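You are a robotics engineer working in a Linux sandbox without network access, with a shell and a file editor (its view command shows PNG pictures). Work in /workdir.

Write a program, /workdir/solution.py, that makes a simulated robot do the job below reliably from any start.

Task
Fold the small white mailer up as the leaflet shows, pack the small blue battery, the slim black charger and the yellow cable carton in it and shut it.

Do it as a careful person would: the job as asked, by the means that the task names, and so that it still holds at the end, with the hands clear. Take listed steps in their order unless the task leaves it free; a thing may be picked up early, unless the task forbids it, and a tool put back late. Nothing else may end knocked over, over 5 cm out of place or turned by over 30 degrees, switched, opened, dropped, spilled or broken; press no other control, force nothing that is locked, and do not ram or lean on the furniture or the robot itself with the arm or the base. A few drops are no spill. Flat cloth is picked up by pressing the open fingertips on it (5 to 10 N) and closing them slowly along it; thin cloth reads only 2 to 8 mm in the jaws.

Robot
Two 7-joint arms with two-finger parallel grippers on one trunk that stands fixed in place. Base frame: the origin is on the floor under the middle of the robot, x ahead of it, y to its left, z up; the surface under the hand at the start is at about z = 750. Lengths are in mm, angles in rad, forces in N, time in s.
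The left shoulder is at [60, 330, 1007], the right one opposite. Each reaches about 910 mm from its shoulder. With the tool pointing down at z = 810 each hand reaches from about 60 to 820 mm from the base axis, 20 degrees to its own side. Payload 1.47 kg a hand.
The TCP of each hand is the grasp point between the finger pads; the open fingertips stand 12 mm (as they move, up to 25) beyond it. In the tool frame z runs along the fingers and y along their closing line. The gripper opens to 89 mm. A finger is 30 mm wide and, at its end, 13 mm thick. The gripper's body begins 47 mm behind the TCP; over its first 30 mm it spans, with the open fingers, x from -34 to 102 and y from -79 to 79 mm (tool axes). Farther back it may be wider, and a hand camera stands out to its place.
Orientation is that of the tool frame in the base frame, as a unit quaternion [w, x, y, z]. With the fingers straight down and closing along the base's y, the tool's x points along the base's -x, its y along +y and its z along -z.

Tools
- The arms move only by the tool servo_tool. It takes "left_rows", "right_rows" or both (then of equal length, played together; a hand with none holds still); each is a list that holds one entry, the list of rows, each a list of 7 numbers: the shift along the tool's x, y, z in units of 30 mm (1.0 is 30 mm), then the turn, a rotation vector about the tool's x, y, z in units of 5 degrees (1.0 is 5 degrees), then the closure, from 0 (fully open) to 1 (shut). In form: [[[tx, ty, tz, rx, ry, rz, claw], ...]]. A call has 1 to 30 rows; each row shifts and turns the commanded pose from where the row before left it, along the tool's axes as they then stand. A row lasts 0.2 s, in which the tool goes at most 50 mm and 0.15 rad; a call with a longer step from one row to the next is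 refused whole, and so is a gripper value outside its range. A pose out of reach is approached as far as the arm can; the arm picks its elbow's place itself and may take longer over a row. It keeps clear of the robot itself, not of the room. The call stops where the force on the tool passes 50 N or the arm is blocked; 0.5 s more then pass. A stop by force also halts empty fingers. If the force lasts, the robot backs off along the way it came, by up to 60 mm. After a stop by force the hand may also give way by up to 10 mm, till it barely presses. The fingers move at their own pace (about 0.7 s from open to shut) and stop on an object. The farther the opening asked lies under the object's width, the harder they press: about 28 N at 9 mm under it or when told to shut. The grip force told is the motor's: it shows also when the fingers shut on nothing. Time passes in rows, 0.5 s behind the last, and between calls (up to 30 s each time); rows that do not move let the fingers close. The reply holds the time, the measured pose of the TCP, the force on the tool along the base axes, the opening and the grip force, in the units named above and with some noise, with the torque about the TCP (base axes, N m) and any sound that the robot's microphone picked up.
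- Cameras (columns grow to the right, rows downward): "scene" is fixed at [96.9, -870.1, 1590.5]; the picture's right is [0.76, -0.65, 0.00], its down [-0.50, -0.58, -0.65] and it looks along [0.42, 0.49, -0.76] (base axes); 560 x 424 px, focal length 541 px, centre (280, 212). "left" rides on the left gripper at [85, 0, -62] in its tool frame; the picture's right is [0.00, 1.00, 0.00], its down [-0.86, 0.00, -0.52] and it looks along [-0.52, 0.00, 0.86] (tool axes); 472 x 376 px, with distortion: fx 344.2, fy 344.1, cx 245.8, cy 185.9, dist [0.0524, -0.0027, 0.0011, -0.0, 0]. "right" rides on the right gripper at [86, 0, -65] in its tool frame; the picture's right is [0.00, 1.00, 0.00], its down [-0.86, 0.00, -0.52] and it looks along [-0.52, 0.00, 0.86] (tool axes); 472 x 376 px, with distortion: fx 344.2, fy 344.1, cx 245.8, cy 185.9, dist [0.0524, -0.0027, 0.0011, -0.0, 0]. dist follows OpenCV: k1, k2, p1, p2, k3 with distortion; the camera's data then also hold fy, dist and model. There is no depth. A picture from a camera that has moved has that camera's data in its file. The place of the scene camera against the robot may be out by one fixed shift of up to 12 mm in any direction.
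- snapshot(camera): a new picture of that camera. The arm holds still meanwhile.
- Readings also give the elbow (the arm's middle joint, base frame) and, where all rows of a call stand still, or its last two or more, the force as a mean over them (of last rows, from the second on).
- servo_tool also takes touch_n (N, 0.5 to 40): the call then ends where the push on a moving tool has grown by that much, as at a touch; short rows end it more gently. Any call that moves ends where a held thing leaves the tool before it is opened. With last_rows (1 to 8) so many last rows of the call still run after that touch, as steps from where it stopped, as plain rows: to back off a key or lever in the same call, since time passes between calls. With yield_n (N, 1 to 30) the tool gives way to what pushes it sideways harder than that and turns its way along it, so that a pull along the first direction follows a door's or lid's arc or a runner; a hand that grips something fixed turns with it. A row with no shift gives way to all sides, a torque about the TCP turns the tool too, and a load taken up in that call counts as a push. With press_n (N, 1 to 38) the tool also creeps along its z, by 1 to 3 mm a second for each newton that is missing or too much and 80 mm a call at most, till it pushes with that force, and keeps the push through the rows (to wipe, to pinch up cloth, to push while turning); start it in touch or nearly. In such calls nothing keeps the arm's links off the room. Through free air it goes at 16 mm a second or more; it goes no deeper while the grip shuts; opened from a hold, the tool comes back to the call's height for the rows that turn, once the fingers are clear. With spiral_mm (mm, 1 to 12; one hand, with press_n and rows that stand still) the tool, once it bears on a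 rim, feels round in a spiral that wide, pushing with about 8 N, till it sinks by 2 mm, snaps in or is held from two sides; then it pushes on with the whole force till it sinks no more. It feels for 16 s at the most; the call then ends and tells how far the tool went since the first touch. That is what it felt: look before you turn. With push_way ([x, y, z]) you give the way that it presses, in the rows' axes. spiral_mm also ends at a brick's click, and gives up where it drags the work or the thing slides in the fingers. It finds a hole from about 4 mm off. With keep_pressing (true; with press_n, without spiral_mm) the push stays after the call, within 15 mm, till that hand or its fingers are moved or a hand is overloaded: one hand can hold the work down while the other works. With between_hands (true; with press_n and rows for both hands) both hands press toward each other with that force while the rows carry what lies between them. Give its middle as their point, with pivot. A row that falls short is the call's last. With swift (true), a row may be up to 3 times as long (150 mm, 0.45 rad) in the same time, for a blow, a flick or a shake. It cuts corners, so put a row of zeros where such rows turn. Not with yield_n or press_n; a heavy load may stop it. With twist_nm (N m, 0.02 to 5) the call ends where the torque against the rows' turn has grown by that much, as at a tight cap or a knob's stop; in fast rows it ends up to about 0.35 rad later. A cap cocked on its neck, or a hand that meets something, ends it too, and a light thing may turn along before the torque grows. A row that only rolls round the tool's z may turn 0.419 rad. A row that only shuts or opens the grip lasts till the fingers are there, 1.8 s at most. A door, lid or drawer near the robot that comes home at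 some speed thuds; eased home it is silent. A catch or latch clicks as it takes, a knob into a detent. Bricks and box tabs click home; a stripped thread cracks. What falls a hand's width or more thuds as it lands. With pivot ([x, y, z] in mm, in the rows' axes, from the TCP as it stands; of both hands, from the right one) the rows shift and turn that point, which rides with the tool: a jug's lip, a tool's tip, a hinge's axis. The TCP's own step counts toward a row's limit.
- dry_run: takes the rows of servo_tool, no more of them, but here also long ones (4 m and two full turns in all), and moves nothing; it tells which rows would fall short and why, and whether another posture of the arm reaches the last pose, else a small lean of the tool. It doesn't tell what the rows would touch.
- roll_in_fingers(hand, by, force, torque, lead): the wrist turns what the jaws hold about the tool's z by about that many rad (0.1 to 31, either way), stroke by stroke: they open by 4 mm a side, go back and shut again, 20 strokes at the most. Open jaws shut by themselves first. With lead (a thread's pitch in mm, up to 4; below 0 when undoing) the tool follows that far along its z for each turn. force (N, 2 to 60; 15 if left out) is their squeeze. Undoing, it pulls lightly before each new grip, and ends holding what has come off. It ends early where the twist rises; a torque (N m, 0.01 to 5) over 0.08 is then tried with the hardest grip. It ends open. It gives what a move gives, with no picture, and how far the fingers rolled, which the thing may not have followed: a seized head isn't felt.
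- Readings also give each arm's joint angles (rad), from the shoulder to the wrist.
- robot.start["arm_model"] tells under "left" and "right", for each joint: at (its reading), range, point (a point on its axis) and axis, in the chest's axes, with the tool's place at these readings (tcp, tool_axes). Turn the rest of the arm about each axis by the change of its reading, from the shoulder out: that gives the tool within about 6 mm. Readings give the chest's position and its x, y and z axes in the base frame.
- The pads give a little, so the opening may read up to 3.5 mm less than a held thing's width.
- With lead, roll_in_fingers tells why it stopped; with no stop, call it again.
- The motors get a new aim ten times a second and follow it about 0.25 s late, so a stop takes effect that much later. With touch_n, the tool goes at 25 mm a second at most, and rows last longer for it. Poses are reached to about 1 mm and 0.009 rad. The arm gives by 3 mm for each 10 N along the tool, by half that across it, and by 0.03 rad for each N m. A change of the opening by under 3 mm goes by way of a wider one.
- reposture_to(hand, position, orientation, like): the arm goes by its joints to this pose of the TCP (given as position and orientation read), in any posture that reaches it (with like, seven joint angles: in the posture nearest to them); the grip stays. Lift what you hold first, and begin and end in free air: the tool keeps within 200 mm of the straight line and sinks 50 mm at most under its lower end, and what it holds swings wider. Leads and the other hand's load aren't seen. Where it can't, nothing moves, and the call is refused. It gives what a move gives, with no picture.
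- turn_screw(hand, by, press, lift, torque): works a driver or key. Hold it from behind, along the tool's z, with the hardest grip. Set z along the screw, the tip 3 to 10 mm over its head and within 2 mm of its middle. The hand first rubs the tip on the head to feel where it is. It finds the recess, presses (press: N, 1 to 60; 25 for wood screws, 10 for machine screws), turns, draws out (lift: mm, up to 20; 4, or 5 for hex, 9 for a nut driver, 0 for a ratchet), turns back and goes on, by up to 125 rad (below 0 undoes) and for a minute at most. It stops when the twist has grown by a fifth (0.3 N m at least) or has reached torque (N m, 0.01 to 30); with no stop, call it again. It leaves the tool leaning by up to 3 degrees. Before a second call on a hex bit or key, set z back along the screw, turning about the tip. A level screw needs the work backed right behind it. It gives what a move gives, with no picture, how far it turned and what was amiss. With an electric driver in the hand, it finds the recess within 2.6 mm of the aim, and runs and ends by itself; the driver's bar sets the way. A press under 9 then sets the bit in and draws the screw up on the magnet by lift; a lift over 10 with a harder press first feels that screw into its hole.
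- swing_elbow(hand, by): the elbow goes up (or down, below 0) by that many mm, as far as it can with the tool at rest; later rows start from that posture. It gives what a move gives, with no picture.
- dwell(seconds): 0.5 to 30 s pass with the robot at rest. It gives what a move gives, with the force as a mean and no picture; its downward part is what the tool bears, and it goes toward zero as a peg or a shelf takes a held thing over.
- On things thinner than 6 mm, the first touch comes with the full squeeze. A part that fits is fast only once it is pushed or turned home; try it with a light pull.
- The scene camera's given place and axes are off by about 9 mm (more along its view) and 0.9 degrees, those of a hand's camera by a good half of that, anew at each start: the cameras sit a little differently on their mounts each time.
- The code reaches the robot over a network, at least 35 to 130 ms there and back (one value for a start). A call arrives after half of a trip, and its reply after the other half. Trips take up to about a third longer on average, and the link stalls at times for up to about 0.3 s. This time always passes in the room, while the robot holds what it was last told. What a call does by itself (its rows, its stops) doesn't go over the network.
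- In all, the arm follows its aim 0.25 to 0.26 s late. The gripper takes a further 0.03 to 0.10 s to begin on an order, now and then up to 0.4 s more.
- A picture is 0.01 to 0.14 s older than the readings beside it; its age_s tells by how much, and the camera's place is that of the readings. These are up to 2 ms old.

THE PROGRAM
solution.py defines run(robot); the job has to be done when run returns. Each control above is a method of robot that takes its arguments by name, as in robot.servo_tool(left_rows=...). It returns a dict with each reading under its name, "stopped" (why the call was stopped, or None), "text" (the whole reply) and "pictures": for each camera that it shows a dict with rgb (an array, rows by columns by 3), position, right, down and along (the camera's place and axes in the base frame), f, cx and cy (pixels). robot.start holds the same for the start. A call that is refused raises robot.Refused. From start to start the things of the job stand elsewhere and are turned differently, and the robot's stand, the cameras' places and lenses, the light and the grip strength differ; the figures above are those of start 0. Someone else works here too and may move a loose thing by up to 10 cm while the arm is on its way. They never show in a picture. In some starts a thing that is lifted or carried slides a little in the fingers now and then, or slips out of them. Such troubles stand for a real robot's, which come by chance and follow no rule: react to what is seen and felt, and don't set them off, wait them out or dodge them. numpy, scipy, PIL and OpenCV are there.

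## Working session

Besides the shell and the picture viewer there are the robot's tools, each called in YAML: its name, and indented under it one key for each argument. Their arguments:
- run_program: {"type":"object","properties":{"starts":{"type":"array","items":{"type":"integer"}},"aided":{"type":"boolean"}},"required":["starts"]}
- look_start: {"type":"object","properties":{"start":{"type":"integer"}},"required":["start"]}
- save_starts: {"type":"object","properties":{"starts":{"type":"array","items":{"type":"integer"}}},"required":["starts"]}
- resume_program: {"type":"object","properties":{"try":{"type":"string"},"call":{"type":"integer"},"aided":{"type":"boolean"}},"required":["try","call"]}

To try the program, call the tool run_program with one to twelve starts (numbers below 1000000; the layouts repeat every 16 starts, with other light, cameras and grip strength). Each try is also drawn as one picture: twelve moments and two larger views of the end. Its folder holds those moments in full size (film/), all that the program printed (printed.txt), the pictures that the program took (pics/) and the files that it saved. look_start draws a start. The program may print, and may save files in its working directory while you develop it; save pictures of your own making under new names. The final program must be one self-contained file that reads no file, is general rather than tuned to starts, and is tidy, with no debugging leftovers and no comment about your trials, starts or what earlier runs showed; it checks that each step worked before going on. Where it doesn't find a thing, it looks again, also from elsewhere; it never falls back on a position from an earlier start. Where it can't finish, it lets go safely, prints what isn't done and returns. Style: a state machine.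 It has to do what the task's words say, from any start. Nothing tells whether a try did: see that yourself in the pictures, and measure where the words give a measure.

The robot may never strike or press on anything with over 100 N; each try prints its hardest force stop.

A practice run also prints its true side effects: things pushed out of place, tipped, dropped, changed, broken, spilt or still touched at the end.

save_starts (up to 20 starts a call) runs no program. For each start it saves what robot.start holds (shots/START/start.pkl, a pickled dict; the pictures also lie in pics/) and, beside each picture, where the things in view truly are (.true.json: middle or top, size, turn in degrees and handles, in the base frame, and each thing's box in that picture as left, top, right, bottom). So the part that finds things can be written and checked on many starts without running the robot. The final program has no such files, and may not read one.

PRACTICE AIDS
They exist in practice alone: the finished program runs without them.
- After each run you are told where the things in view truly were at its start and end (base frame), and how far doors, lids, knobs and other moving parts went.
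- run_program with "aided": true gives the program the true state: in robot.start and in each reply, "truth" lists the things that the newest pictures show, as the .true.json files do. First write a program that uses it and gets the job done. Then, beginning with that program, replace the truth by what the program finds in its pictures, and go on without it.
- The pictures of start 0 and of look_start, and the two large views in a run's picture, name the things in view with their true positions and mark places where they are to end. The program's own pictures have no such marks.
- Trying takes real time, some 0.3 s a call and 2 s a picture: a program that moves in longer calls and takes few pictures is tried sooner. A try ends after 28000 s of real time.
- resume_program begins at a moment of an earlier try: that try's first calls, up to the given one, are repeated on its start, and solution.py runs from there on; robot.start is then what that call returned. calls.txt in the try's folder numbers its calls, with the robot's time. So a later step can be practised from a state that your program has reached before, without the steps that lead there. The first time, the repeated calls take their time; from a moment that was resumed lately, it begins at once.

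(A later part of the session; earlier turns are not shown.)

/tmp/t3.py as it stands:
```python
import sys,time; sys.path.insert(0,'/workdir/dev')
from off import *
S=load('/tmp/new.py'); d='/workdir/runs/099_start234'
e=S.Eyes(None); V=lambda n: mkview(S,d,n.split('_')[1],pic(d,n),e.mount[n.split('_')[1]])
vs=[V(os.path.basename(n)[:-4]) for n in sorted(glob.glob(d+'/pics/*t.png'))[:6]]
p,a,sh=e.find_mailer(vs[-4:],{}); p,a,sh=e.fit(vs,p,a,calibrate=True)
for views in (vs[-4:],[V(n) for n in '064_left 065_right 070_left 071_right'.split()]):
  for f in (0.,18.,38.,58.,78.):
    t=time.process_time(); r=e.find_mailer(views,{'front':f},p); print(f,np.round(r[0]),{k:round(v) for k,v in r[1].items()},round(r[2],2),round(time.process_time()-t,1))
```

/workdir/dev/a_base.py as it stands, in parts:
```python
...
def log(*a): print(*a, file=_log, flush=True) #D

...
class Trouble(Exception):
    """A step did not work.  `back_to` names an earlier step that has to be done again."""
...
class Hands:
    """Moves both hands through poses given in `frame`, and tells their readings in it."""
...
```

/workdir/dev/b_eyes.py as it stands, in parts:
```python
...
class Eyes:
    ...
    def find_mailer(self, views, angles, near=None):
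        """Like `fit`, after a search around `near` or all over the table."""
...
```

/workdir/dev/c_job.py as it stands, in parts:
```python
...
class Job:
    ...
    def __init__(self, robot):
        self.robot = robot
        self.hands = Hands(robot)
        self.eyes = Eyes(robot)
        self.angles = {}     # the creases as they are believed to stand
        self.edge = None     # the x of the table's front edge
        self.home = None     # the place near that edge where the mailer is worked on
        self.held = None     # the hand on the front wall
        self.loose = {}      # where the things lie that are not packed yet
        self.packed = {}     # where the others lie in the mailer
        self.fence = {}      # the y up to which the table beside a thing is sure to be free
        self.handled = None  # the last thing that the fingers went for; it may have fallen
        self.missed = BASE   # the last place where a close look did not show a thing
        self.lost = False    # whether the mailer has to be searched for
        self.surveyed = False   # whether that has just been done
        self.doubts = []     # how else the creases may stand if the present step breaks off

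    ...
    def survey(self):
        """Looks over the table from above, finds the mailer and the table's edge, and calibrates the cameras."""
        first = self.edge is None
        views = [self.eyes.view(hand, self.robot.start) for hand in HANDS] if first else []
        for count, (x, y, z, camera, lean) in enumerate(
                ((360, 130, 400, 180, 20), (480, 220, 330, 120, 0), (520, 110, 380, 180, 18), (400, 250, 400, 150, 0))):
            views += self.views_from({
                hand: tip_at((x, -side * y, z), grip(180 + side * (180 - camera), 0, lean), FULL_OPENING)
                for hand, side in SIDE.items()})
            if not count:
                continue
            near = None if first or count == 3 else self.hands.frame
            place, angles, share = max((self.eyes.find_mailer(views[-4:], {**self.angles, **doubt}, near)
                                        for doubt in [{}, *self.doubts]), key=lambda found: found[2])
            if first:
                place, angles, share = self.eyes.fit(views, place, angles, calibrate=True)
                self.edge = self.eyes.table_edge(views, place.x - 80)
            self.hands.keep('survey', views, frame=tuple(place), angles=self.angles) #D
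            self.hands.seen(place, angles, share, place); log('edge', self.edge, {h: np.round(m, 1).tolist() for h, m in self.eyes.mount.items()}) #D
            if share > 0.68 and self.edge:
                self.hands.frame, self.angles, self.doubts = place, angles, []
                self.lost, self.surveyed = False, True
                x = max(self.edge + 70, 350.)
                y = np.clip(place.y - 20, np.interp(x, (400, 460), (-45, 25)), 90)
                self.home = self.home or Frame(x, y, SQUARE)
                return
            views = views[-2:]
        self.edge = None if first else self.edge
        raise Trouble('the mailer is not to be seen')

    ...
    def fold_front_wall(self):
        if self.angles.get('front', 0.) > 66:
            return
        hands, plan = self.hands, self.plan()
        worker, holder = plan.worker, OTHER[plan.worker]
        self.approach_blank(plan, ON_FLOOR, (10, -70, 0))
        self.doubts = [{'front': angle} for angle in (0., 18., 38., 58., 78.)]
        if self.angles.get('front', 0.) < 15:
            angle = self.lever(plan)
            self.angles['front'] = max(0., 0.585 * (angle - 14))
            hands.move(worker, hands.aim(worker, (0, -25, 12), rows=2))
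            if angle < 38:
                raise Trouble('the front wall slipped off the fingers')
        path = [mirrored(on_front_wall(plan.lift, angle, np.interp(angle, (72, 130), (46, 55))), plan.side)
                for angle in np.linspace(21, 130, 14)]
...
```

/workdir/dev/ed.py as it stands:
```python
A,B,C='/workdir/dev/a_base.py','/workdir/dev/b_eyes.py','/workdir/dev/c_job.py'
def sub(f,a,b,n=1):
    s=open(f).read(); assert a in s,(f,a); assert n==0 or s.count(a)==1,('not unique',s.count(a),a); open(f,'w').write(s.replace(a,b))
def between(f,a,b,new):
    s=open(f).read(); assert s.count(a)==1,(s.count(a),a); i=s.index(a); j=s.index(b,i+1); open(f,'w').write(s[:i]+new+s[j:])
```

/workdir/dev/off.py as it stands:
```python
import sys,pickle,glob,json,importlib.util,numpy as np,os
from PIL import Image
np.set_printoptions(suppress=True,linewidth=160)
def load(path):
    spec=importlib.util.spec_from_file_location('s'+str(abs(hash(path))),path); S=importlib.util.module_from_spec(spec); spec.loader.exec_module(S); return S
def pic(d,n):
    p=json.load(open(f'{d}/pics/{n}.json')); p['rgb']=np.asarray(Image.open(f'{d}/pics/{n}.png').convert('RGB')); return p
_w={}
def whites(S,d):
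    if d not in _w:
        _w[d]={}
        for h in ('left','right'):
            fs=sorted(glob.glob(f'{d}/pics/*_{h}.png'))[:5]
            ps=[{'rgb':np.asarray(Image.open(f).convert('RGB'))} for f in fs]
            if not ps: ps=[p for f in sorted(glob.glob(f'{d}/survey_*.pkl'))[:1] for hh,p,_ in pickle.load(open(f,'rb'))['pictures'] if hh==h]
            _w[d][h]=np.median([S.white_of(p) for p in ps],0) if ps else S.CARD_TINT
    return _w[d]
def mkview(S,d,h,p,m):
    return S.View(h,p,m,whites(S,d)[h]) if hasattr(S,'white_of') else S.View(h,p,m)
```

```bash
cd /workdir && sed -n 205,325p dev/b_eyes.py; python3 /tmp/t3.py
```

```text
            self.whites[hand].append(white_of(picture))
        return View(hand, picture, self.mount[hand], np.median(self.whites[hand], 0))

    @staticmethod
    def rim(view, frame, faces, spacing=6.):
        """Points along the outermost edges of the panels as the camera sees them, and which way these run."""
        eye, points, along = frame.local(view.eye), [], []
        for outline, normal in faces.values():
            runs = np.roll(outline, -1, 0) - outline
            sight = np.cross(runs, outline - eye)
            faces_out = np.sign((sight * (outline - outline.mean(0))).sum(1) * (sight @ normal))
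            for start, run in zip(outline + np.outer(faces_out, normal) * CARD / 2, runs):
                count = max(1, int(norm(run) / spacing + 1e-6))
                points.append(start + (np.arange(count)[:, None] + 0.5) / count * run)
                along.append(np.tile(run / norm(run), (count, 1)))
        return frame.world(np.vstack(points)), np.vstack(along) @ frame.axes.T

    def edges(self, view, frame, faces, reach):
        """Looks across the expected silhouette for the step from card to table.

        Returns which points of the rim found it, their outward normals and the step's pixels, and
        how many points could have found it.
        """
        points, along = self.rim(view, frame, faces)
        pixels = view.project(points)
        tangent = view.project(points + along) - pixels
        tangent /= np.linalg.norm(tangent, axis=1, keepdims=True) + 1e-9
        normal = tangent[:, ::-1] * (1, -1)
        mask = view.mask(frame.world(outline + way * CARD / 2 * up)
                         for outline, up in faces.values() for way in (-1, 1))
        across = vec(-4, -2.5, 2.5, 4)[:, None]
        covered = view.sample(mask, pixels[:, None] + normal[:, None] * across).reshape(-1, 2, 2).mean(2)
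        normal *= np.where(covered[:, :1] > covered[:, 1:], 1, -1)
        size = vec(*mask.shape[::-1])
        chosen = np.flatnonzero((covered.max(1) > 0.9) & (covered.min(1) < 0.1)
                                & (abs(pixels - size / 2) < size / 2 - 6).all(1))
        if not len(chosen):
            return chosen, normal[:0], pixels[:0], 0
        pixels, normal, tangent = pixels[chosen], normal[chosen], tangent[chosen]
        offsets = np.arange(-reach - 5, reach + 5.1, 0.5)
        line = pixels[:, None] + normal[:, None] * offsets[:, None]
        colours = sum(view.sample(view.rgb, line + k * tangent[:, None]) for k in (-2, -1, 0, 1, 2)) / 5 + 0.1
        bands = cv2.blur(colours, (5, 1))
        inside, outside = bands[:, 4:-16], bands[:, 16:-4]
        step = (paleness(inside) - paleness(outside)) * (paleness(inside) > 0.62) * view.is_table(outside) \
            * (inside[..., 1] > 0.35 * view.level)
        contrast = (inside - outside) / np.linalg.norm(inside - outside + 1e-3, axis=2, keepdims=True)
        slope = ((colours[:, 8:-12] - colours[:, 12:-8]) * contrast).sum(2) \
            * (step > np.maximum(0.13, 0.7 * step.max(1, keepdims=True)))
        peak = np.clip(slope.argmax(1), 1, slope.shape[1] - 2)
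        before, at, after = (slope[np.arange(len(peak)), peak + k] for k in (-1, 0, 1))
        found = (at > 0) & (at >= before) & (at >= after)
        offset = offsets[peak + 10] + 0.25 * (after - before) / np.maximum(2 * at - before - after, 1e-6)
        visible = view.is_table(bands[:, [len(offsets) // 2 - 8, len(offsets) // 2 + 8]]).any(1)
        self.expected = chosen[visible] #D
        return chosen[found], normal[found], (pixels + normal * offset[:, None])[found], int((visible | found).sum())

    def fit(self, views, frame, angles, calibrate=False, firm=False):
        """Moves the model's silhouette onto the one seen.  Returns the place, the angles and the matching share."""
        shaky = [name for name in self.SHAKY if angles.get('back' if name == 'lid' else name)]
        hands = sorted({view.hand for view in views}) if calibrate else []
        values = np.r_[frame, 0., [angles.get(name, 0.) for name in shaky], np.ravel([self.mount[h] for h in hands])]
        prior = np.r_[values[:4 + len(shaky)], np.zeros(6 * len(hands))]
        slack = 0.05 if firm else 0.3 if angles.get('left outer') else 1.   # a folded side steadies the walls
        spread = np.r_[8, 8, 4, 0.4, [slack * self.SHAKY[name] for name in shaky],
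                       [3, 3, 9, 2.5, 2.5, 2.5] * len(hands)]

        def model(values):
            for hand, mount in zip(hands, values[4 + len(shaky):].reshape(-1, 6)):
                self.mount[hand][:] = mount
            bent = {**angles, **dict(zip(shaky, values[4:]))}
            return Frame(*values[:3]), folded(bent), bent

        def misses(values, seen):
            place, faces, _ = model(values)
            return np.concatenate([((view.project(self.rim(view, place, faces)[0][chosen]) - pixels) * normal).sum(1)
                                   for view, (chosen, normal, pixels, _) in zip(views, seen)]) + values[3]

        for reach in (20, 12, 7, 4, 3):
            seen = [self.edges(view, *model(values)[:2], reach) for view in views]
            miss = misses(values, seen)
            if len(miss) < 15:
                return frame, angles, 0.
            slope = np.array([(misses(values + 0.1 * change, seen) - miss) / 0.1 for change in np.eye(len(values))]).T
            update = np.zeros(len(values))
            for scale in (reach, reach / 2, reach / 4, reach / 4):
                weight = 0.5 / (1 + ((miss + slope @ update) / scale) ** 2)
                update = np.linalg.solve(slope.T @ (slope * weight[:, None]) + np.diag(spread ** -2.),
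                                         (prior - values) / spread ** 2 - slope.T @ (weight * miss))
            values = values + update
        miss = misses(values, seen)
        self.last = dict(seen=seen, miss=miss, grow=values[3]) #D
        place, _, bent = model(values)
        return place, bent, (abs(miss) < 1.8).sum() / max(40, sum(count for *_, count in seen))

    def find_mailer(self, views, angles, near=None):
        """Like `fit`, after a search around `near` or all over the table."""
        def images(view):
            return view.card - 2 * view.table, view.table - 0.2 * view.card

        outlines = [outline for outline, _ in folded(angles).values()]
        yaws = near.yaw + np.arange(-48, 49, 4) if near else np.arange(0, 360, 6)
        place = search(views, images, outlines, near or (500, 30), 150 if near else 340, yaws, 8., 24)[1]
        place = search(views, images, outlines, place, 30, place.yaw + np.arange(-6, 7, 2), 3., 15)[1]
        return self.fit(views, place, angles)

    @staticmethod
    def stands_out(view, frame, angles, changes):
        """The share of card in the place that the mailer would take up besides, if some creases stood otherwise."""
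        expected, unfolded = (view.mask(frame.world(outline) for outline, _ in folded(creases).values())
                              for creases in (angles, {**angles, **changes}))
        place = unfolded > cv2.dilate(expected, np.ones((11, 11)))
        around = cv2.dilate(np.uint8(place), np.ones((51, 51))) > cv2.dilate(expected | unfolded, np.ones((25, 25)))
        sheen = min(0.74, np.percentile(view.pale[around], 30)) if around.any() else 0.   # pales the table in places
        card = (view.card * (view.pale > sheen + 0.1))[place].sum()
        log('   stands out', list(changes)[0], place.sum(), card.round(), np.maximum(view.card, view.table)[place].sum().round(), round(float(sheen), 2)) #D
        return card / (np.maximum(view.card, view.table)[place].sum() + 60)

    @staticmethod
    def table_edge(views, before):
        """The x of the table's front edge: a step from floor to table that all views place alike."""
0.0 [408.  84. 239.] {'front': 0} 0.99 3.0
18.0 [408.  84. 239.] {'front': 0} 0.99 3.1
38.0 [408.  84. 239.] {'front': 0} 0.99 3.2
58.0 [408.  84. 239.] {'front': 16} 0.96 3.1
78.0 [409.  84. 239.] {'front': 81} 0.99 3.1
0.0 [407.  85. 239.] {'front': 0} 0.87 3.0
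18.0 [407.  85. 239.] {'front': 0} 0.87 3.1
38.0 [407.  85. 239.] {'front': 79} 0.98 3.1
58.0 [407.  85. 239.] {'front': 79} 0.98 3.0
78.0 [407.  85. 239.] {'front': 80} 0.98 3.1
```

```bash
cd /workdir && PYTHONPATH=dev python3 - <<'E'
from ed import *
sub(C,"""            place, angles, share = max((self.eyes.find_mailer(views[-4:], {**self.angles, **doubt}, near)
                                        for doubt in [{}, *self.doubts]), key=lambda found: found[2])
""","""            # A panel that is wrongly thought raised costs the match nothing, so the first good match is taken.
            found = [self.eyes.find_mailer(views[-4:], {**self.angles, **doubt}, near) for doubt in [{}, *self.doubts]]
            best = max(share for *_, share in found)
            log('   doubts', [({k: round(v) for k, v in a.items()}, round(float(s), 2)) for _, a, s in found]) #D
            place, angles, share = next(match for match in found if match[2] > best - 0.04)
""")
sub(C,"""[{'front': angle} for angle in (0., 18., 38., 58., 78.)]""","""[{'front': angle} for angle in (18., 48., 78.)]""")
sub(C,"""# how else the creases may stand if the present step breaks off""","""# how else the creases may stand if the present step breaks off, the flattest first""")
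E
grep -n "STOP" dev/*.py | grep -v "^dev/\(sol\|final\|c_job_\|s1\|e[0-9]\)" | head; cat dev/build.sh; grep -n "def say" -A22 dev/a_base.py; grep -n "SHAKY" dev/b_eyes.py | head -2; grep -n "def rise" -A3 dev/c_job.py | head -3
```

```text
dev/a_base.py:18:STOP = None #D
dev/a_base_swing.py:18:STOP = None #D
dev/c_job.py:1126:        if name == STOP: return #D
dev/mj.py:4:    f=Fake(n); patch(f); sol.STOP='pack the charger'
dev/mock.py:111:    a=sys.argv; f=Fake(int(a[1])); patch(f); sol.STOP=os.environ.get('STOP'); sol.run(f); print('calls',len(f.rec),'t %.0f'%f.t,'swings',f.swings,'max j1,j3',{h:np.degrees(abs(np.array([x[2][h] for c in f.rec for x in c['seq']])).max(0)[[0,2,3]]).round().tolist() for h in HS})
#!/bin/bash
cd /workdir/dev; cat "$@" > /workdir/solution.py; python3 -m py_compile /workdir/solution.py
268:    def say(self, tag, hs=HANDS, **card): #D
269-        self.card.update(card) #D
270-        if self.mock and self.robot.rec: self.robot.rec[-1]['tag'] = tag #D
271-        L = self.reading; f = lambda a: '(' + ' '.join('%.0f' % x for x in a) + ')' #D
272-        o = ' '.join(f"{''.join(w[0] for w in t['name'][19:].split())}={t['now']:.0f}" for t in sorted(L.get('truth', []), key=lambda t: t['name']) if 'now' in t and 'mailer' in t['name'] and abs(t['now']) > 2) #D
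273-        for t in L.get('truth', []): #D
274-            if t['name'] == 'small white mailer': o += f" M{f(self.frame.local(vec(*t['centre'])))} y{wrap(t['yaw'] - self.frame.yaw):.0f} t{t['tilt']}" #D
275-        for h in HANDS: #D
276-            a = [self.truth.get(f'small white mailer {h} {n}', {}).get('now', 0) for n in ('outer wall', 'wall top', 'inner wall')] #D
277-            if a[2] > 40 and a[1] < 80 or tag.startswith(('press', 'sq')) and a[2] > 40: a = np.cumsum(a); o += ' tab%s(%.1f %.1f)' % (h[0], 88.2 + sum(l * cosd(x) for l, x in zip((63.1, 6.8, 64), a)), 1.4 + sum(l * sind(x) for l, x in zip((63.1, 6.8, 64), a))) #D
278-        log(f'[{self.calls}] {tag} t={L["clock"]:.0f}', *[f'{h[0]}{f(self.tip(h))}F{f(self.force(h))}' + (f'w{self.width(h):.1f}' if self.width(h) > 0.5 else '') for h in hs], o) #D
279-    def seen(self, place, angles, share, before): #D
280-        t = self.truth.get('small white mailer'); d = lambda a, b: '(%.1f %.1f %.1f)' % (*a.local(b.origin)[:2], wrap(b.yaw - a.yaw)) #D
281-        log(f'   [{self.calls}] look share {share:.2f} moved', d(before, place), 'at', np.round(place).tolist(), {k: round(angles[k]) for k in Eyes.SHAKY if k in angles}, 'err ' + d(Frame(*t['centre'][:2], t['yaw']), place) if t else '') #D
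282-    def keep(self, kind, views, **more): #D
283-        if not self.mock: __import__('pickle').dump(dict(pictures=[(v.hand, v.picture, v.mount.copy()) for v in views], truth=self.truth, hands={h: (*self.measured(h), self.width(h)) for h in HANDS}, **more), open(f'{kind}_{self.calls:03d}.pkl', 'wb')) #D
284-    def cheat(self, name, place, share, period=360): #D
285-        t = self.truth.get(name) #D
286-        if not t: return place, share #D
287-        true = Frame(*t['centre'][:2], place.yaw + wrap((t['yaw'] - place.yaw) * 360 / period) * period / 360) #D
288-        if share < 0.56 or norm(true.origin - place.origin) + abs(true.yaw - place.yaw) > 6: log('   CHEAT'); return true, 1. #D
289-        return place, share #D
290-    def saw(self, thing, score, place): #D
193:    SHAKY = {'front': 6., 'back': 10., 'lid': 8., 'tipped': 10.}
264:        shaky = [name for name in self.SHAKY if angles.get('back' if name == 'lid' else name)]
182:    def rise(self, hand):
183-        """Opens a hand a little and takes it up, higher than the lid."""
184-        hands = self.hands
```

```bash
cd /workdir && cat > dev/x8.py <<'E'


import os as _os, random as _random
STOP = 'fold the left ears'
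_rng = _random.Random(_os.urandom(8))
_FAULTS = [_rng.choice([('up', None), ('behind', 'fw'), ('over', 'fw'), ('down', 'fw'), ('down', 'fw')]),
           _rng.choice([('reverse', None), ('none', None)]),
           _rng.choice([('118', 'bw'), ('132', 'bw'), ('down', 'bw')])]
_say = Hands.say
def _faulty(self, tag, hs=HANDS, **card):
    _say(self, tag, hs, **card)
    for fault in list(_FAULTS):
        if fault[0] == tag and (fault[1] is None or fault[1] in card):
            if tag == 'up' and _rng.random() < 0.7: return
            _FAULTS.remove(fault); raise Trouble('INJECTED %s %s' % fault)
Hands.say = _faulty
E
dev/build.sh a_base.py b_eyes.py c_job.py x8.py
```

```text
(no output)
```

run_program:
  starts: [234,227,231,236,238,229]
  aided: true

```text
start 234: the program ran to its end; ended at 83 s after 52 calls; force stops 0; side effects: none; picture: runs/102_start234/film.png
truly, at the start (base frame, mm): small white mailer middle [409.0, 86.0, 751.0], turned -121.0 degrees; small blue battery middle [665.0, 170.0, 759.0], turned -147.0 degrees; small white mailer inside top [412.0, 84.0, 753.0], turned -121.0 degrees; slim black charger middle [704.0, -88.0, 758.0], turned -147.0 degrees; yellow cable carton middle [539.0, -253.0, 758.0], turned 126.0 degrees; small white mailer left wall top middle [489.0, 218.0, 751.0], turned to -0.0 degrees (shut 90.0, open 0.0); small white mailer left inner wall middle [507.0, 247.0, 751.0], turned to -0.0 degrees (shut 90.0, open 0.0); small white mailer left front ear middle [395.0, 220.0, 751.0], turned to -0.0 degrees (shut 90.0, open 0.0); small white mailer left outer wall middle [471.0, 189.0, 751.0], turned to -0.0 degrees (shut 90.0, open 0.0); small white mailer left back ear middle [534.0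, 136.0, 751.0], turned to 0.0 degrees (shut 90.0, open 0.0); red switch of the socket block middle [430.0, 455.0, 778.0], turned to -12.0 degrees (shut -12.0, open 12.0); small white mailer right lid wing middle [498.0, -85.0, 751.0], turned to 0.0 degrees (shut 90.0, open 0.0); small white mailer front wall middle [338.0, 129.0, 751.0], turned to 0.0 degrees (shut 90.0, open 0.0); small white mailer right back ear middle [423.0, -48.0, 751.0], turned to 0.0 degrees (shut 90.0, open 0.0); small white mailer right inner wall middle [311.0, -76.0, 751.0], turned to -0.0 degrees (shut 90.0, open 0.0); small white mailer right wall top middle [329.0, -47.0, 751.0], turned to -0.0 degrees (shut 90.0, open 0.0)
truly, at the end (base frame, mm): small white mailer middle [432.0, 71.0, 752.0], turned -116.0 degrees; small blue battery middle [665.0, 170.0, 759.0], turned -147.0 degrees; small white mailer inside top [435.0, 69.0, 753.0], turned -116.0 degrees; slim black charger middle [704.0, -88.0, 758.0], turned -147.0 degrees; yellow cable carton middle [539.0, -253.0, 758.0], turned 126.0 degrees; small white mailer front wall middle [377.0, 98.0, 781.0], turned to 72.2 degrees (shut 90.0, open 0.0); small white mailer right front ear middle [330.0, 2.0, 780.0], turned to 0.0 degrees (shut 90.0, open 0.0); small white mailer left front ear middle [425.0, 194.0, 780.0], turned to 0.0 degrees (shut 90.0, open 0.0); small white mailer right outer wall middle [379.0, -36.0, 752.0], turned to -0.0 degrees (shut 90.0, open 0.0); small white mailer right wall top middle [363.0, -68.0, 752.0], turned to -0.0 degrees (shut 90.0, open 0.0); small white mailer right inner wall middle [348.0, -98.0, 752.0], turned to 0.0 degrees (shut 90.0, open 0.0); small white mailer left outer wall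 middle [485.0, 179.0, 752.0], turned to 0.0 degrees (shut 90.0, open 0.0); small white mailer back wall middle [506.0, 34.0, 751.0], turned to 0.0 degrees (shut 90.0, open 0.0); small white mailer right back ear middle [457.0, -61.0, 752.0], turned to 0.0 degrees (shut 90.0, open 0.0); small white mailer left wall top middle [501.0, 210.0, 752.0], turned to 0.0 degrees (shut 90.0, open 0.0); small white mailer left back ear middle [553.0, 131.0, 752.0], turned to 0.0 degrees (shut 90.0, open 0.0)
truly, parts that move: small white mailer left wall top turns from 90 (shut) to 0 (open) degrees: -0 at the start, -0 to -0 on the way, 0 at the end; small white mailer left inner wall turns from 90 (shut) to 0 (open) degrees: -0 at the start, -0 to -0 on the way, -0 at the end; small white mailer left front ear turns from 90 (shut) to 0 (open) degrees: -0 at the start, -0 to -0 on the way, 0 at the end; small white mailer left outer wall turns from 90 (shut) to 0 (open) degrees: -0 at the start, -0 to 0.1 on the way, 0 at the end; small white mailer left back ear turns from 90 (shut) to 0 (open) degrees: 0 at the start, 0 to 0 on the way, 0 at the end; red switch of the socket block turns from -12 (shut) to 12 (open) degrees: -12 at the start, -12 to -12 on the way, -12 at the end; small white mailer right lid wing turns from 90 (shut) to 0 (open) degrees: 0 at the start, 0 to 0 on the way, 0 at the end; small white mailer front wall turns from 90 (shut) to 0 (open) degrees: 0 at the start, 0 to 130.9 on the way, 72.2 at the end
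Trouble in "fold the front wall": INJECTED over fw
Trouble in "fold the front wall": the arm stopped (out of reach)
Trouble in "fold the front wall": the arm stopped (out of reach)
Trouble in "fold the front wall": the arm stopped (out of reach)
Trouble in "fold the front wall": the arm stopped (out of reach)
Trouble in "fold the front wall": the arm stopped (out of reach)
Trouble in "fold the front wall": the arm stopped (out of reach)
Trouble in "fold the front wall": the arm stopped (out of reach)
Not done: fold the front wall, break the back crease, carry the blank, fold the back wall, fold the right ears, fold the left ears, fold the left side, fold the right side, pack the charger, pack the cable carton, pack the battery, fold the left wing, fold the right wing, fold the flap, shut the lid

start 227: the program ran to its end; ended at 315 s after 142 calls; force stops 0; side effects: spares mailer front is still touched; picture: runs/102_start227/film.png
truly, at the start (base frame, mm): small white mailer middle [473.0, -58.0, 751.0], turned -69.0 degrees; small blue battery middle [569.0, 198.0, 759.0], turned -42.0 degrees; small white mailer inside top [477.0, -56.0, 753.0], turned -69.0 degrees; slim black charger middle [677.0, -167.0, 758.0], turned -6.0 degrees; yellow cable carton middle [684.0, -325.0, 758.0], turned -42.0 degrees; small white mailer right inner wall middle [542.0, -234.0, 751.0], turned to -0.0 degrees (shut 90.0, open 0.0); small white mailer right wall top middle [530.0, -202.0, 751.0], turned to -0.0 degrees (shut 90.0, open 0.0); small white mailer right front ear middle [436.0, -188.0, 751.0], turned to -0.0 degrees (shut 90.0, open 0.0); small white mailer right outer wall middle [517.0, -170.0, 751.0], turned to -0.0 degrees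 (shut 90.0, open 0.0); small white mailer right back ear middle [588.0, -128.0, 751.0], turned to 0.0 degrees (shut 90.0, open 0.0); small white mailer left wall top middle [417.0, 86.0, 751.0], turned to -0.0 degrees (shut 90.0, open 0.0); small white mailer front wall middle [396.0, -88.0, 751.0], turned to 0.0 degrees (shut 90.0, open 0.0); small white mailer left inner wall middle [404.0, 118.0, 751.0], turned to -0.0 degrees (shut 90.0, open 0.0); small white mailer left outer wall middle [429.0, 54.0, 751.0], turned to -0.0 degrees (shut 90.0, open 0.0); small white mailer left front ear middle [358.0, 13.0, 751.0], turned to -0.0 degrees (shut 90.0, open 0.0); small white mailer left back ear middle [510.0, 72.0, 751.0], turned to 0.0 degrees (shut 90.0, open 0.0)
truly, at the end (base frame, mm): small white mailer middle [379.0, -41.0, 751.0], turned -90.0 degrees; small white mailer inside top [383.0, -41.0, 753.0], turned -90.0 degrees; slim black charger middle [677.0, -167.0, 758.0], turned -6.0 degrees; small white mailer right wall top middle [378.0, -195.0, 752.0], turned to 1.2 degrees (shut 90.0, open 0.0); small white mailer right inner wall middle [378.0, -229.0, 753.0], turned to 0.7 degrees (shut 90.0, open 0.0); small white mailer front wall middle [325.0, -40.0, 783.0], turned to 84.8 degrees (shut 90.0, open 0.0); small white mailer right outer wall middle [378.0, -161.0, 752.0], turned to 0.0 degrees (shut 90.0, open 0.0); small white mailer left front ear middle [325.0, 67.0, 781.0], turned to 0.0 degrees (shut 90.0, open 0.0); small white mailer right front ear middle [347.0, -123.0, 783.0], turned to 95.2 degrees (shut 90.0, open 0.0); small white mailer right back ear middle [417.0, -126.0, 787.0], turned to 89.8 degrees (shut 90.0, open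 0.0); small white mailer left outer wall middle [379.0, 79.0, 752.0], turned to 0.6 degrees (shut 90.0, open 0.0); small white mailer back wall middle [439.0, -41.0, 782.0], turned to 74.0 degrees (shut 90.0, open 0.0); small white mailer right lid wing middle [460.0, -141.0, 860.0], turned to 0.3 degrees (shut 90.0, open 0.0); small white mailer left wall top middle [380.0, 114.0, 752.0], turned to 0.0 degrees (shut 90.0, open 0.0); small white mailer left back ear middle [447.0, 65.0, 778.0], turned to -21.9 degrees (shut 90.0, open 0.0); small white mailer lid middle [461.0, -41.0, 860.0], turned to 0.7 degrees (shut 90.0, open 0.0)
truly, parts that move: small white mailer right inner wall turns from 90 (shut) to 0 (open) degrees: -0 at the start, -0 to 1.2 on the way, 0.7 at the end; small white mailer right wall top turns from 90 (shut) to 0 (open) degrees: -0 at the start, -1.1 to 1.2 on the way, 1.2 at the end; small white mailer right front ear turns from 90 (shut) to 0 (open) degrees: -0 at the start, -0.7 to 172 on the way, 95.2 at the end; small white mailer right outer wall turns from 90 (shut) to 0 (open) degrees: -0 at the start, -0.2 to 2.5 on the way, 0 at the end; small white mailer right back ear turns from 90 (shut) to 0 (open) degrees: 0 at the start, -54.2 to 172 on the way, 89.8 at the end; small white mailer left wall top turns from 90 (shut) to 0 (open) degrees: -0 at the start, -0 to 0.1 on the way, 0 at the end; small white mailer front wall turns from 90 (shut) to 0 (open) degrees: 0 at the start, 0 to 127.1 on the way, 84.8 at the end; small white mailer left inner wall turns from 90 (shut) to 0 (open) degrees: -0 at the start, -0 to -0 on the way, 0 at the end
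Trouble in "fold the front wall": INJECTED over fw
Trouble in "fold the back wall": INJECTED down bw

start 231: the program ran to its end; ended at 76 s after 45 calls; force stops 0; side effects: none; picture: runs/102_start231/film.png
truly, at the start (base frame, mm): small white mailer middle [342.0, 128.0, 751.0], turned -119.0 degrees; small blue battery middle [525.0, 342.0, 759.0], turned 60.0 degrees; small white mailer inside top [346.0, 126.0, 753.0], turned -119.0 degrees; slim black charger middle [621.0, -92.0, 758.0], turned 51.0 degrees; yellow cable carton middle [520.0, -169.0, 758.0], turned -167.0 degrees; small white mailer left inner wall middle [434.0, 294.0, 751.0], turned to -0.0 degrees (shut 90.0, open 0.0); small white mailer left wall top middle [417.0, 264.0, 751.0], turned to -0.0 degrees (shut 90.0, open 0.0); small white mailer left outer wall middle [400.0, 233.0, 751.0], turned to -0.0 degrees (shut 90.0, open 0.0); small white mailer left back ear middle [466.0, 183.0, 751.0], turned to 0.0 degrees (shut 90.0, open 0.0); small white mailer left front ear middle [323.0, 262.0, 751.0], turned to -0.0 degrees (shut 90.0, open 0.0); small white mailer left lid wing middle [534.0, 136.0, 751.0], turned to 0.0 degrees (shut 90.0, open 0.0); small white mailer back wall middle [415.0, 88.0, 751.0], turned to -0.0 degrees (shut 90.0, open 0.0); small white mailer right lid wing middle [437.0, -39.0, 751.0], turned to 0.0 degrees (shut 90.0, open 0.0); small white mailer front wall middle [270.0, 169.0, 751.0], turned to 0.0 degrees (shut 90.0, open 0.0); small white mailer lid middle [486.0, 49.0, 751.0], turned to -0.0 degrees (shut 90.0, open 0.0); small white mailer right back ear middle [361.0, -5.0, 751.0], turned to 0.0 degrees (shut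 90.0, open 0.0)
truly, at the end (base frame, mm): small white mailer middle [353.0, 122.0, 752.0], turned -119.0 degrees; small blue battery middle [525.0, 342.0, 759.0], turned 60.0 degrees; small white mailer inside top [357.0, 120.0, 753.0], turned -119.0 degrees; slim black charger middle [621.0, -92.0, 758.0], turned 51.0 degrees; yellow cable carton middle [520.0, -169.0, 758.0], turned -167.0 degrees; small white mailer front wall middle [281.0, 162.0, 752.0], turned to 1.3 degrees (shut 90.0, open 0.0); small white mailer right front ear middle [230.0, 67.0, 752.0], turned to 0.0 degrees (shut 90.0, open 0.0); small white mailer right outer wall middle [296.0, 17.0, 752.0], turned to -0.0 degrees (shut 90.0, open 0.0); small white mailer left front ear middle [334.0, 256.0, 752.0], turned to 0.0 degrees (shut 90.0, open 0.0); small white mailer right wall top middle [279.0, -14.0, 751.0], turned to 0.0 degrees (shut 90.0, open 0.0); small white mailer right inner wall middle [262.0, -43.0, 752.0], turned to 0.0 degrees (shut 90.0, open 0.0); small white mailer left outer wall middle [411.0, 227.0, 752.0], turned to 0.0 degrees (shut 90.0, open 0.0); small white mailer back wall middle [426.0, 82.0, 752.0], turned to -0.0 degrees (shut 90.0, open 0.0); small white mailer right back ear middle [373.0, -11.0, 752.0], turned to 0.2 degrees (shut 90.0, open 0.0); small white mailer left wall top middle [428.0, 258.0, 752.0], turned to -0.1 degrees (shut 90.0, open 0.0); small white mailer left back ear middle [476.0, 177.0, 752.0], turned to 0.0 degrees (shut 90.0, open 0.0)
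truly, parts that move: small white mailer left inner wall turns from 90 (shut) to 0 (open) degrees: -0 at the start, -0 to -0 on the way, -0 at the end; small white mailer left wall top turns from 90 (shut) to 0 (open) degrees: -0 at the start, -0.1 to -0 on the way, -0.1 at the end; small white mailer left outer wall turns from 90 (shut) to 0 (open) degrees: -0 at the start, -0 to -0 on the way, 0 at the end; small white mailer left back ear turns from 90 (shut) to 0 (open) degrees: 0 at the start, 0 to 0 on the way, 0 at the end; small white mailer left front ear turns from 90 (shut) to 0 (open) degrees: -0 at the start, -0 to -0 on the way, 0 at the end; small white mailer left lid wing turns from 90 (shut) to 0 (open) degrees: 0 at the start, 0 to 0 on the way, 0 at the end; small white mailer back wall turns from 90 (shut) to 0 (open) degrees: -0 at the start, -0 to -0 on the way, -0 at the end; small white mailer right lid wing turns from 90 (shut) to 0 (open) degrees: 0 at the start, 0 to 0 on the way, 0 at the end
Trouble in "fold the front wall": INJECTED up None
Trouble in "fold the front wall": the arm stopped (out of reach)
Trouble in "fold the front wall": the arm stopped (out of reach)
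Trouble in "fold the front wall": the arm stopped (out of reach)
Trouble in "fold the front wall": the arm stopped (out of reach)
Trouble in "fold the front wall": the arm stopped (out of reach)
Trouble in "fold the front wall": the arm stopped (out of reach)
Trouble in "fold the front wall": the arm stopped (out of reach)
Not done: fold the front wall, break the back crease, carry the blank, fold the back wall, fold the right ears, fold the left ears, fold the left side, fold the right side, pack the charger, pack the cable carton, pack the battery, fold the left wing, fold the right wing, fold the flap, shut the lid

start 236: the program ran to its end; ended at 379 s after 169 calls; force stops 0; side effects: spares mailer front is still touched; picture: runs/102_start236/film.png
truly, at the start (base frame, mm): small white mailer middle [432.0, 64.0, 751.0], turned -77.0 degrees; small blue battery middle [669.0, 242.0, 759.0], turned 46.0 degrees; small white mailer inside top [436.0, 65.0, 753.0], turned -77.0 degrees; slim black charger middle [610.0, -81.0, 758.0], turned 92.0 degrees; yellow cable carton middle [590.0, -194.0, 758.0], turned -111.0 degrees; small white mailer right inner wall middle [474.0, -120.0, 751.0], turned to -0.0 degrees (shut 90.0, open 0.0); small white mailer right wall top middle [466.0, -87.0, 751.0], turned to -0.0 degrees (shut 90.0, open 0.0); small white mailer left lid wing middle [570.0, 198.0, 751.0], turned to 0.0 degrees (shut 90.0, open 0.0); small white mailer right outer wall middle [458.0, -53.0, 751.0], turned to -0.0 degrees (shut 90.0, open 0.0); small white mailer right front ear middle [376.0, -59.0, 751.0], turned to -0.0 degrees (shut 90.0, open 0.0); small white mailer left back ear middle [488.0, 187.0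, 751.0], turned to 0.0 degrees (shut 90.0, open 0.0); small white mailer right back ear middle [535.0, -23.0, 751.0], turned to 0.0 degrees (shut 90.0, open 0.0); small white mailer tuck flap middle [668.0, 117.0, 751.0], turned to -0.0 degrees (shut 90.0, open 0.0); small white mailer lid middle [592.0, 100.0, 751.0], turned to -0.0 degrees (shut 90.0, open 0.0); red switch of the socket block middle [480.0, 505.0, 778.0], turned to -12.0 degrees (shut -12.0, open 12.0); small white mailer left inner wall middle [390.0, 248.0, 751.0], turned to -0.0 degrees (shut 90.0, open 0.0)
truly, at the end (base frame, mm): small white mailer middle [402.0, 47.0, 751.0], turned -90.0 degrees; small blue battery middle [669.0, 242.0, 759.0], turned 46.0 degrees; small white mailer inside top [406.0, 47.0, 753.0], turned -90.0 degrees; slim black charger middle [610.0, -96.0, 758.0], turned 113.0 degrees; small white mailer right wall top middle [403.0, -108.0, 752.0], turned to 1.2 degrees (shut 90.0, open 0.0); small white mailer right inner wall middle [403.0, -142.0, 753.0], turned to 0.7 degrees (shut 90.0, open 0.0); small white mailer front wall middle [348.0, 46.0, 783.0], turned to 84.3 degrees (shut 90.0, open 0.0); small white mailer right outer wall middle [403.0, -73.0, 752.0], turned to 0.3 degrees (shut 90.0, open 0.0); small white mailer left front ear middle [348.0, 154.0, 781.0], turned to 0.0 degrees (shut 90.0, open 0.0); small white mailer right front ear middle [370.0, -36.0, 784.0], turned to 96.4 degrees (shut 90.0, open 0.0); small white mailer right back ear middle [443.0, -38.0, 787.0], turned to 91.3 degrees (shut 90.0, open 0.0); small white mailer left outer wall middle [402.0, 167.0, 752.0], turned to 0.7 degrees (shut 90.0, open 0.0); small white mailer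 back wall middle [465.0, 47.0, 781.0], turned to 70.3 degrees (shut 90.0, open 0.0); small white mailer left wall top middle [402.0, 201.0, 752.0], turned to 0.0 degrees (shut 90.0, open 0.0); small white mailer right lid wing middle [491.0, -53.0, 858.0], turned to 0.7 degrees (shut 90.0, open 0.0); small white mailer left back ear middle [470.0, 153.0, 778.0], turned to -17.2 degrees (shut 90.0, open 0.0)
truly, parts that move: small white mailer right inner wall turns from 90 (shut) to 0 (open) degrees: -0 at the start, -0.1 to 1.2 on the way, 0.7 at the end; small white mailer right wall top turns from 90 (shut) to 0 (open) degrees: -0 at the start, -1.1 to 1.2 on the way, 1.2 at the end; small white mailer left lid wing turns from 90 (shut) to 0 (open) degrees: 0 at the start, 0 to 0.2 on the way, 0.2 at the end; small white mailer right outer wall turns from 90 (shut) to 0 (open) degrees: -0 at the start, -0 to 2.5 on the way, 0.3 at the end; small white mailer right front ear turns from 90 (shut) to 0 (open) degrees: -0 at the start, -0 to 172 on the way, 96.4 at the end; small white mailer left back ear turns from 90 (shut) to 0 (open) degrees: 0 at the start, -45.5 to 0.1 on the way, -17.2 at the end; small white mailer right back ear turns from 90 (shut) to 0 (open) degrees: 0 at the start, -45.5 to 172 on the way, 91.3 at the end; small white mailer tuck flap turns from 90 (shut) to 0 (open) degrees: -0 at the start, -0 to 3 on the way, 1.2 at the end
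Trouble in "fold the front wall": INJECTED over fw
Trouble in "break the back crease": INJECTED reverse None
Trouble in "fold the back wall": INJECTED 118 bw

start 238: the program ran to its end; ended at 442 s after 191 calls; force stops 0; side effects: spares mailer front is still touched; picture: runs/102_start238/film.png
truly, at the start (base frame, mm): small white mailer middle [480.0, -29.0, 751.0], turned -63.0 degrees; small blue battery middle [563.0, 220.0, 759.0], turned 41.0 degrees; small white mailer inside top [484.0, -27.0, 753.0], turned -63.0 degrees; slim black charger middle [561.0, -391.0, 758.0], turned 63.0 degrees; yellow cable carton middle [655.0, -299.0, 758.0], turned 7.0 degrees; small white mailer right inner wall middle [565.0, -198.0, 751.0], turned to -0.0 degrees (shut 90.0, open 0.0); small white mailer left wall top middle [411.0, 109.0, 751.0], turned to -0.0 degrees (shut 90.0, open 0.0); small white mailer right front ear middle [456.0, -162.0, 751.0], turned to -0.0 degrees (shut 90.0, open 0.0); small white mailer left outer wall middle [426.0, 78.0, 751.0], turned to -0.0 degrees (shut 90.0, open 0.0); small white mailer left inner wall middle [396.0, 140.0, 751.0], turned to -0.0 degrees (shut 90.0, open 0.0); small white mailer left back ear middle [505.0, 104.0, 751.0], turned to 0.0 degrees (shut 90.0, open 0.0); small white mailer right wall top middle [550.0, -168.0, 751.0], turned to -0.0 degrees (shut 90.0, open 0.0); small white mailer right outer wall middle [534.0, -136.0, 751.0], turned to -0.0 degrees (shut 90.0, open 0.0); small white mailer left front ear middle [359.0, 30.0, 751.0], turned to -0.0 degrees (shut 90.0, open 0.0); small white mailer left lid wing middle [582.0, 134.0, 751.0], turned to 0.0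 degrees (shut 90.0, open 0.0); small white mailer back wall middle [555.0, 8.0, 751.0], turned to -0.0 degrees (shut 90.0, open 0.0)
truly, at the end (base frame, mm): small white mailer middle [380.0, -44.0, 751.0], turned -90.0 degrees; small white mailer inside top [384.0, -44.0, 753.0], turned -90.0 degrees; slim black charger middle [561.0, -391.0, 758.0], turned 63.0 degrees; yellow cable carton middle [655.0, -299.0, 758.0], turned 7.0 degrees; small white mailer right wall top middle [380.0, -199.0, 752.0], turned to 1.2 degrees (shut 90.0, open 0.0); small white mailer right inner wall middle [380.0, -232.0, 752.0], turned to 0.3 degrees (shut 90.0, open 0.0); small white mailer front wall middle [326.0, -44.0, 783.0], turned to 84.7 degrees (shut 90.0, open 0.0); small white mailer right outer wall middle [380.0, -164.0, 752.0], turned to 0.0 degrees (shut 90.0, open 0.0); small white mailer left front ear middle [326.0, 64.0, 781.0], turned to 0.0 degrees (shut 90.0, open 0.0); small white mailer right front ear middle [348.0, -126.0, 783.0], turned to 96.5 degrees (shut 90.0, open 0.0); small white mailer right back ear middle [421.0, -128.0, 787.0], turned to 92.1 degrees (shut 90.0, open 0.0); small white mailer left outer wall middle [380.0, 76.0, 752.0], turned to 0.7 degrees (shut 90.0, open 0.0); small white mailer back wall middle [442.0, -44.0, 781.0], turned to 70.5 degrees (shut 90.0, open 0.0); small white mailer left wall top middle [380.0, 111.0, 752.0], turned to 0.1 degrees (shut 90.0, open 0.0); small white mailer right lid wing middle [469.0, -144.0, 858.0], turned to 0.3 degrees (shut 90.0, open 0.0); small white mailer left back ear middle [448.0, 63.0, 778.0], turned to -17.5 degrees (shut 90.0, open 0.0)
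truly, parts that move: small white mailer right inner wall turns from 90 (shut) to 0 (open) degrees: -0 at the start, -0.1 to 1.2 on the way, 0.3 at the end; small white mailer left wall top turns from 90 (shut) to 0 (open) degrees: -0 at the start, -0 to 0.1 on the way, 0.1 at the end; small white mailer right front ear turns from 90 (shut) to 0 (open) degrees: -0 at the start, -0.1 to 172 on the way, 96.5 at the end; small white mailer left outer wall turns from 90 (shut) to 0 (open) degrees: -0 at the start, -0 to 1.9 on the way, 0.7 at the end; small white mailer left inner wall turns from 90 (shut) to 0 (open) degrees: -0 at the start, -0 to -0 on the way, -0 at the end; small white mailer left back ear turns from 90 (shut) to 0 (open) degrees: 0 at the start, -46.1 to 0 on the way, -17.5 at the end; small white mailer right wall top turns from 90 (shut) to 0 (open) degrees: -0 at the start, -1.1 to 1.2 on the way, 1.2 at the end; small white mailer right outer wall turns from 90 (shut) to 0 (open) degrees: -0 at the start, -0.2 to 2.5 on the way, 0 at the end
Trouble in "fold the front wall": INJECTED down fw
Trouble in "break the back crease": INJECTED reverse None
Trouble in "fold the back wall": INJECTED 132 bw
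Trouble in "fold the back wall": the blank is not at the work place

start 229: the program ran to its end; ended at 337 s after 156 calls; force stops 0; side effects: spares mailer front is still touched; picture: runs/102_start229/film.png
truly, at the start (base frame, mm): small white mailer middle [436.0, 34.0, 751.0], turned -84.0 degrees; small blue battery middle [587.0, 328.0, 759.0], turned -5.0 degrees; small white mailer inside top [440.0, 34.0, 753.0], turned -84.0 degrees; slim black charger middle [631.0, -311.0, 758.0], turned -91.0 degrees; yellow cable carton middle [707.0, -158.0, 758.0], turned -111.0 degrees; small white mailer left inner wall middle [417.0, 221.0, 751.0], turned to -0.0 degrees (shut 90.0, open 0.0); small white mailer left wall top middle [420.0, 188.0, 751.0], turned to -0.0 degrees (shut 90.0, open 0.0); small white mailer left back ear middle [506.0, 149.0, 751.0], turned to 0.0 degrees (shut 90.0, open 0.0); small white mailer left outer wall middle [424.0, 153.0, 751.0], turned to -0.0 degrees (shut 90.0, open 0.0); small white mailer left lid wing middle [589.0, 150.0, 751.0], turned to 0.0 degrees (shut 90.0, open 0.0); small white mailer left front ear middle [344.0, 132.0, 751.0], turned to -0.0 degrees (shut 90.0, open 0.0); red switch of the socket block middle [480.0, 455.0, 778.0], turned to -12.0 degrees (shut -12.0, open 12.0); small white mailer back wall middle [519.0, 42.0, 751.0], turned to -0.0 degrees (shut 90.0, open 0.0); small white mailer lid middle [600.0, 51.0, 751.0], turned to -0.0 degrees (shut 90.0, open 0.0); small white mailer front wall middle [354.0, 25.0, 751.0], turned to 0.0 degrees (shut 90.0, open 0.0); small white mailer tuck flap middle [677.0, 59.0, 751.0], turned to -0.0 degrees (shut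 90.0, open 0.0)
truly, at the end (base frame, mm): small white mailer middle [392.0, 18.0, 751.0], turned -89.0 degrees; small white mailer inside top [396.0, 18.0, 753.0], turned -89.0 degrees; slim black charger middle [631.0, -311.0, 758.0], turned -91.0 degrees; yellow cable carton middle [707.0, -158.0, 758.0], turned -111.0 degrees; small white mailer right wall top middle [395.0, -137.0, 752.0], turned to 1.3 degrees (shut 90.0, open 0.0); small white mailer front wall middle [338.0, 17.0, 783.0], turned to 84.7 degrees (shut 90.0, open 0.0); small white mailer right inner wall middle [395.0, -171.0, 753.0], turned to 0.6 degrees (shut 90.0, open 0.0); small white mailer right outer wall middle [394.0, -102.0, 752.0], turned to 0.1 degrees (shut 90.0, open 0.0); small white mailer left front ear middle [330.0, 124.0, 781.0], turned to -15.1 degrees (shut 90.0, open 0.0); small white mailer right front ear middle [362.0, -65.0, 783.0], turned to 95.5 degrees (shut 90.0, open 0.0); small white mailer right back ear middle [431.0, -65.0, 787.0], turned to 91.5 degrees (shut 90.0, open 0.0); small white mailer left outer wall middle [390.0, 138.0, 752.0], turned to 0.8 degrees (shut 90.0, open 0.0); small white mailer back wall middle [452.0, 19.0, 782.0], turned to 74.2 degrees (shut 90.0, open 0.0); small white mailer right lid wing middle [475.0, -80.0, 860.0], turned to 0.1 degrees (shut 90.0, open 0.0); small white mailer left wall top middle [389.0, 173.0, 752.0], turned to 0.0 degrees (shut 90.0, open 0.0); small white mailer left back ear middle [458.0, 125.0, 778.0], turned to -22.3 degrees (shut 90.0, open 0.0)
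truly, parts that move: small white mailer left inner wall turns from 90 (shut) to 0 (open) degrees: -0 at the start, -0 to -0 on the way, 0 at the end; small white mailer left wall top turns from 90 (shut) to 0 (open) degrees: -0 at the start, -0 to -0 on the way, 0 at the end; small white mailer left back ear turns from 90 (shut) to 0 (open) degrees: 0 at the start, -56.5 to 0.1 on the way, -22.3 at the end; small white mailer left outer wall turns from 90 (shut) to 0 (open) degrees: -0 at the start, -0 to 1.9 on the way, 0.8 at the end; small white mailer left lid wing turns from 90 (shut) to 0 (open) degrees: 0 at the start, 0 to 0.1 on the way, 0.1 at the end; small white mailer left front ear turns from 90 (shut) to 0 (open) degrees: -0 at the start, -37.4 to -0 on the way, -15.1 at the end; red switch of the socket block turns from -12 (shut) to 12 (open) degrees: -12 at the start, -12 to -12 on the way, -12 at the end; small white mailer back wall turns from 90 (shut) to 0 (open) degrees: -0 at the start, -0 to 157.1 on the way, 74.2 at the end
Trouble in "fold the front wall": INJECTED behind fw
Trouble in "fold the back wall": INJECTED down bw
```

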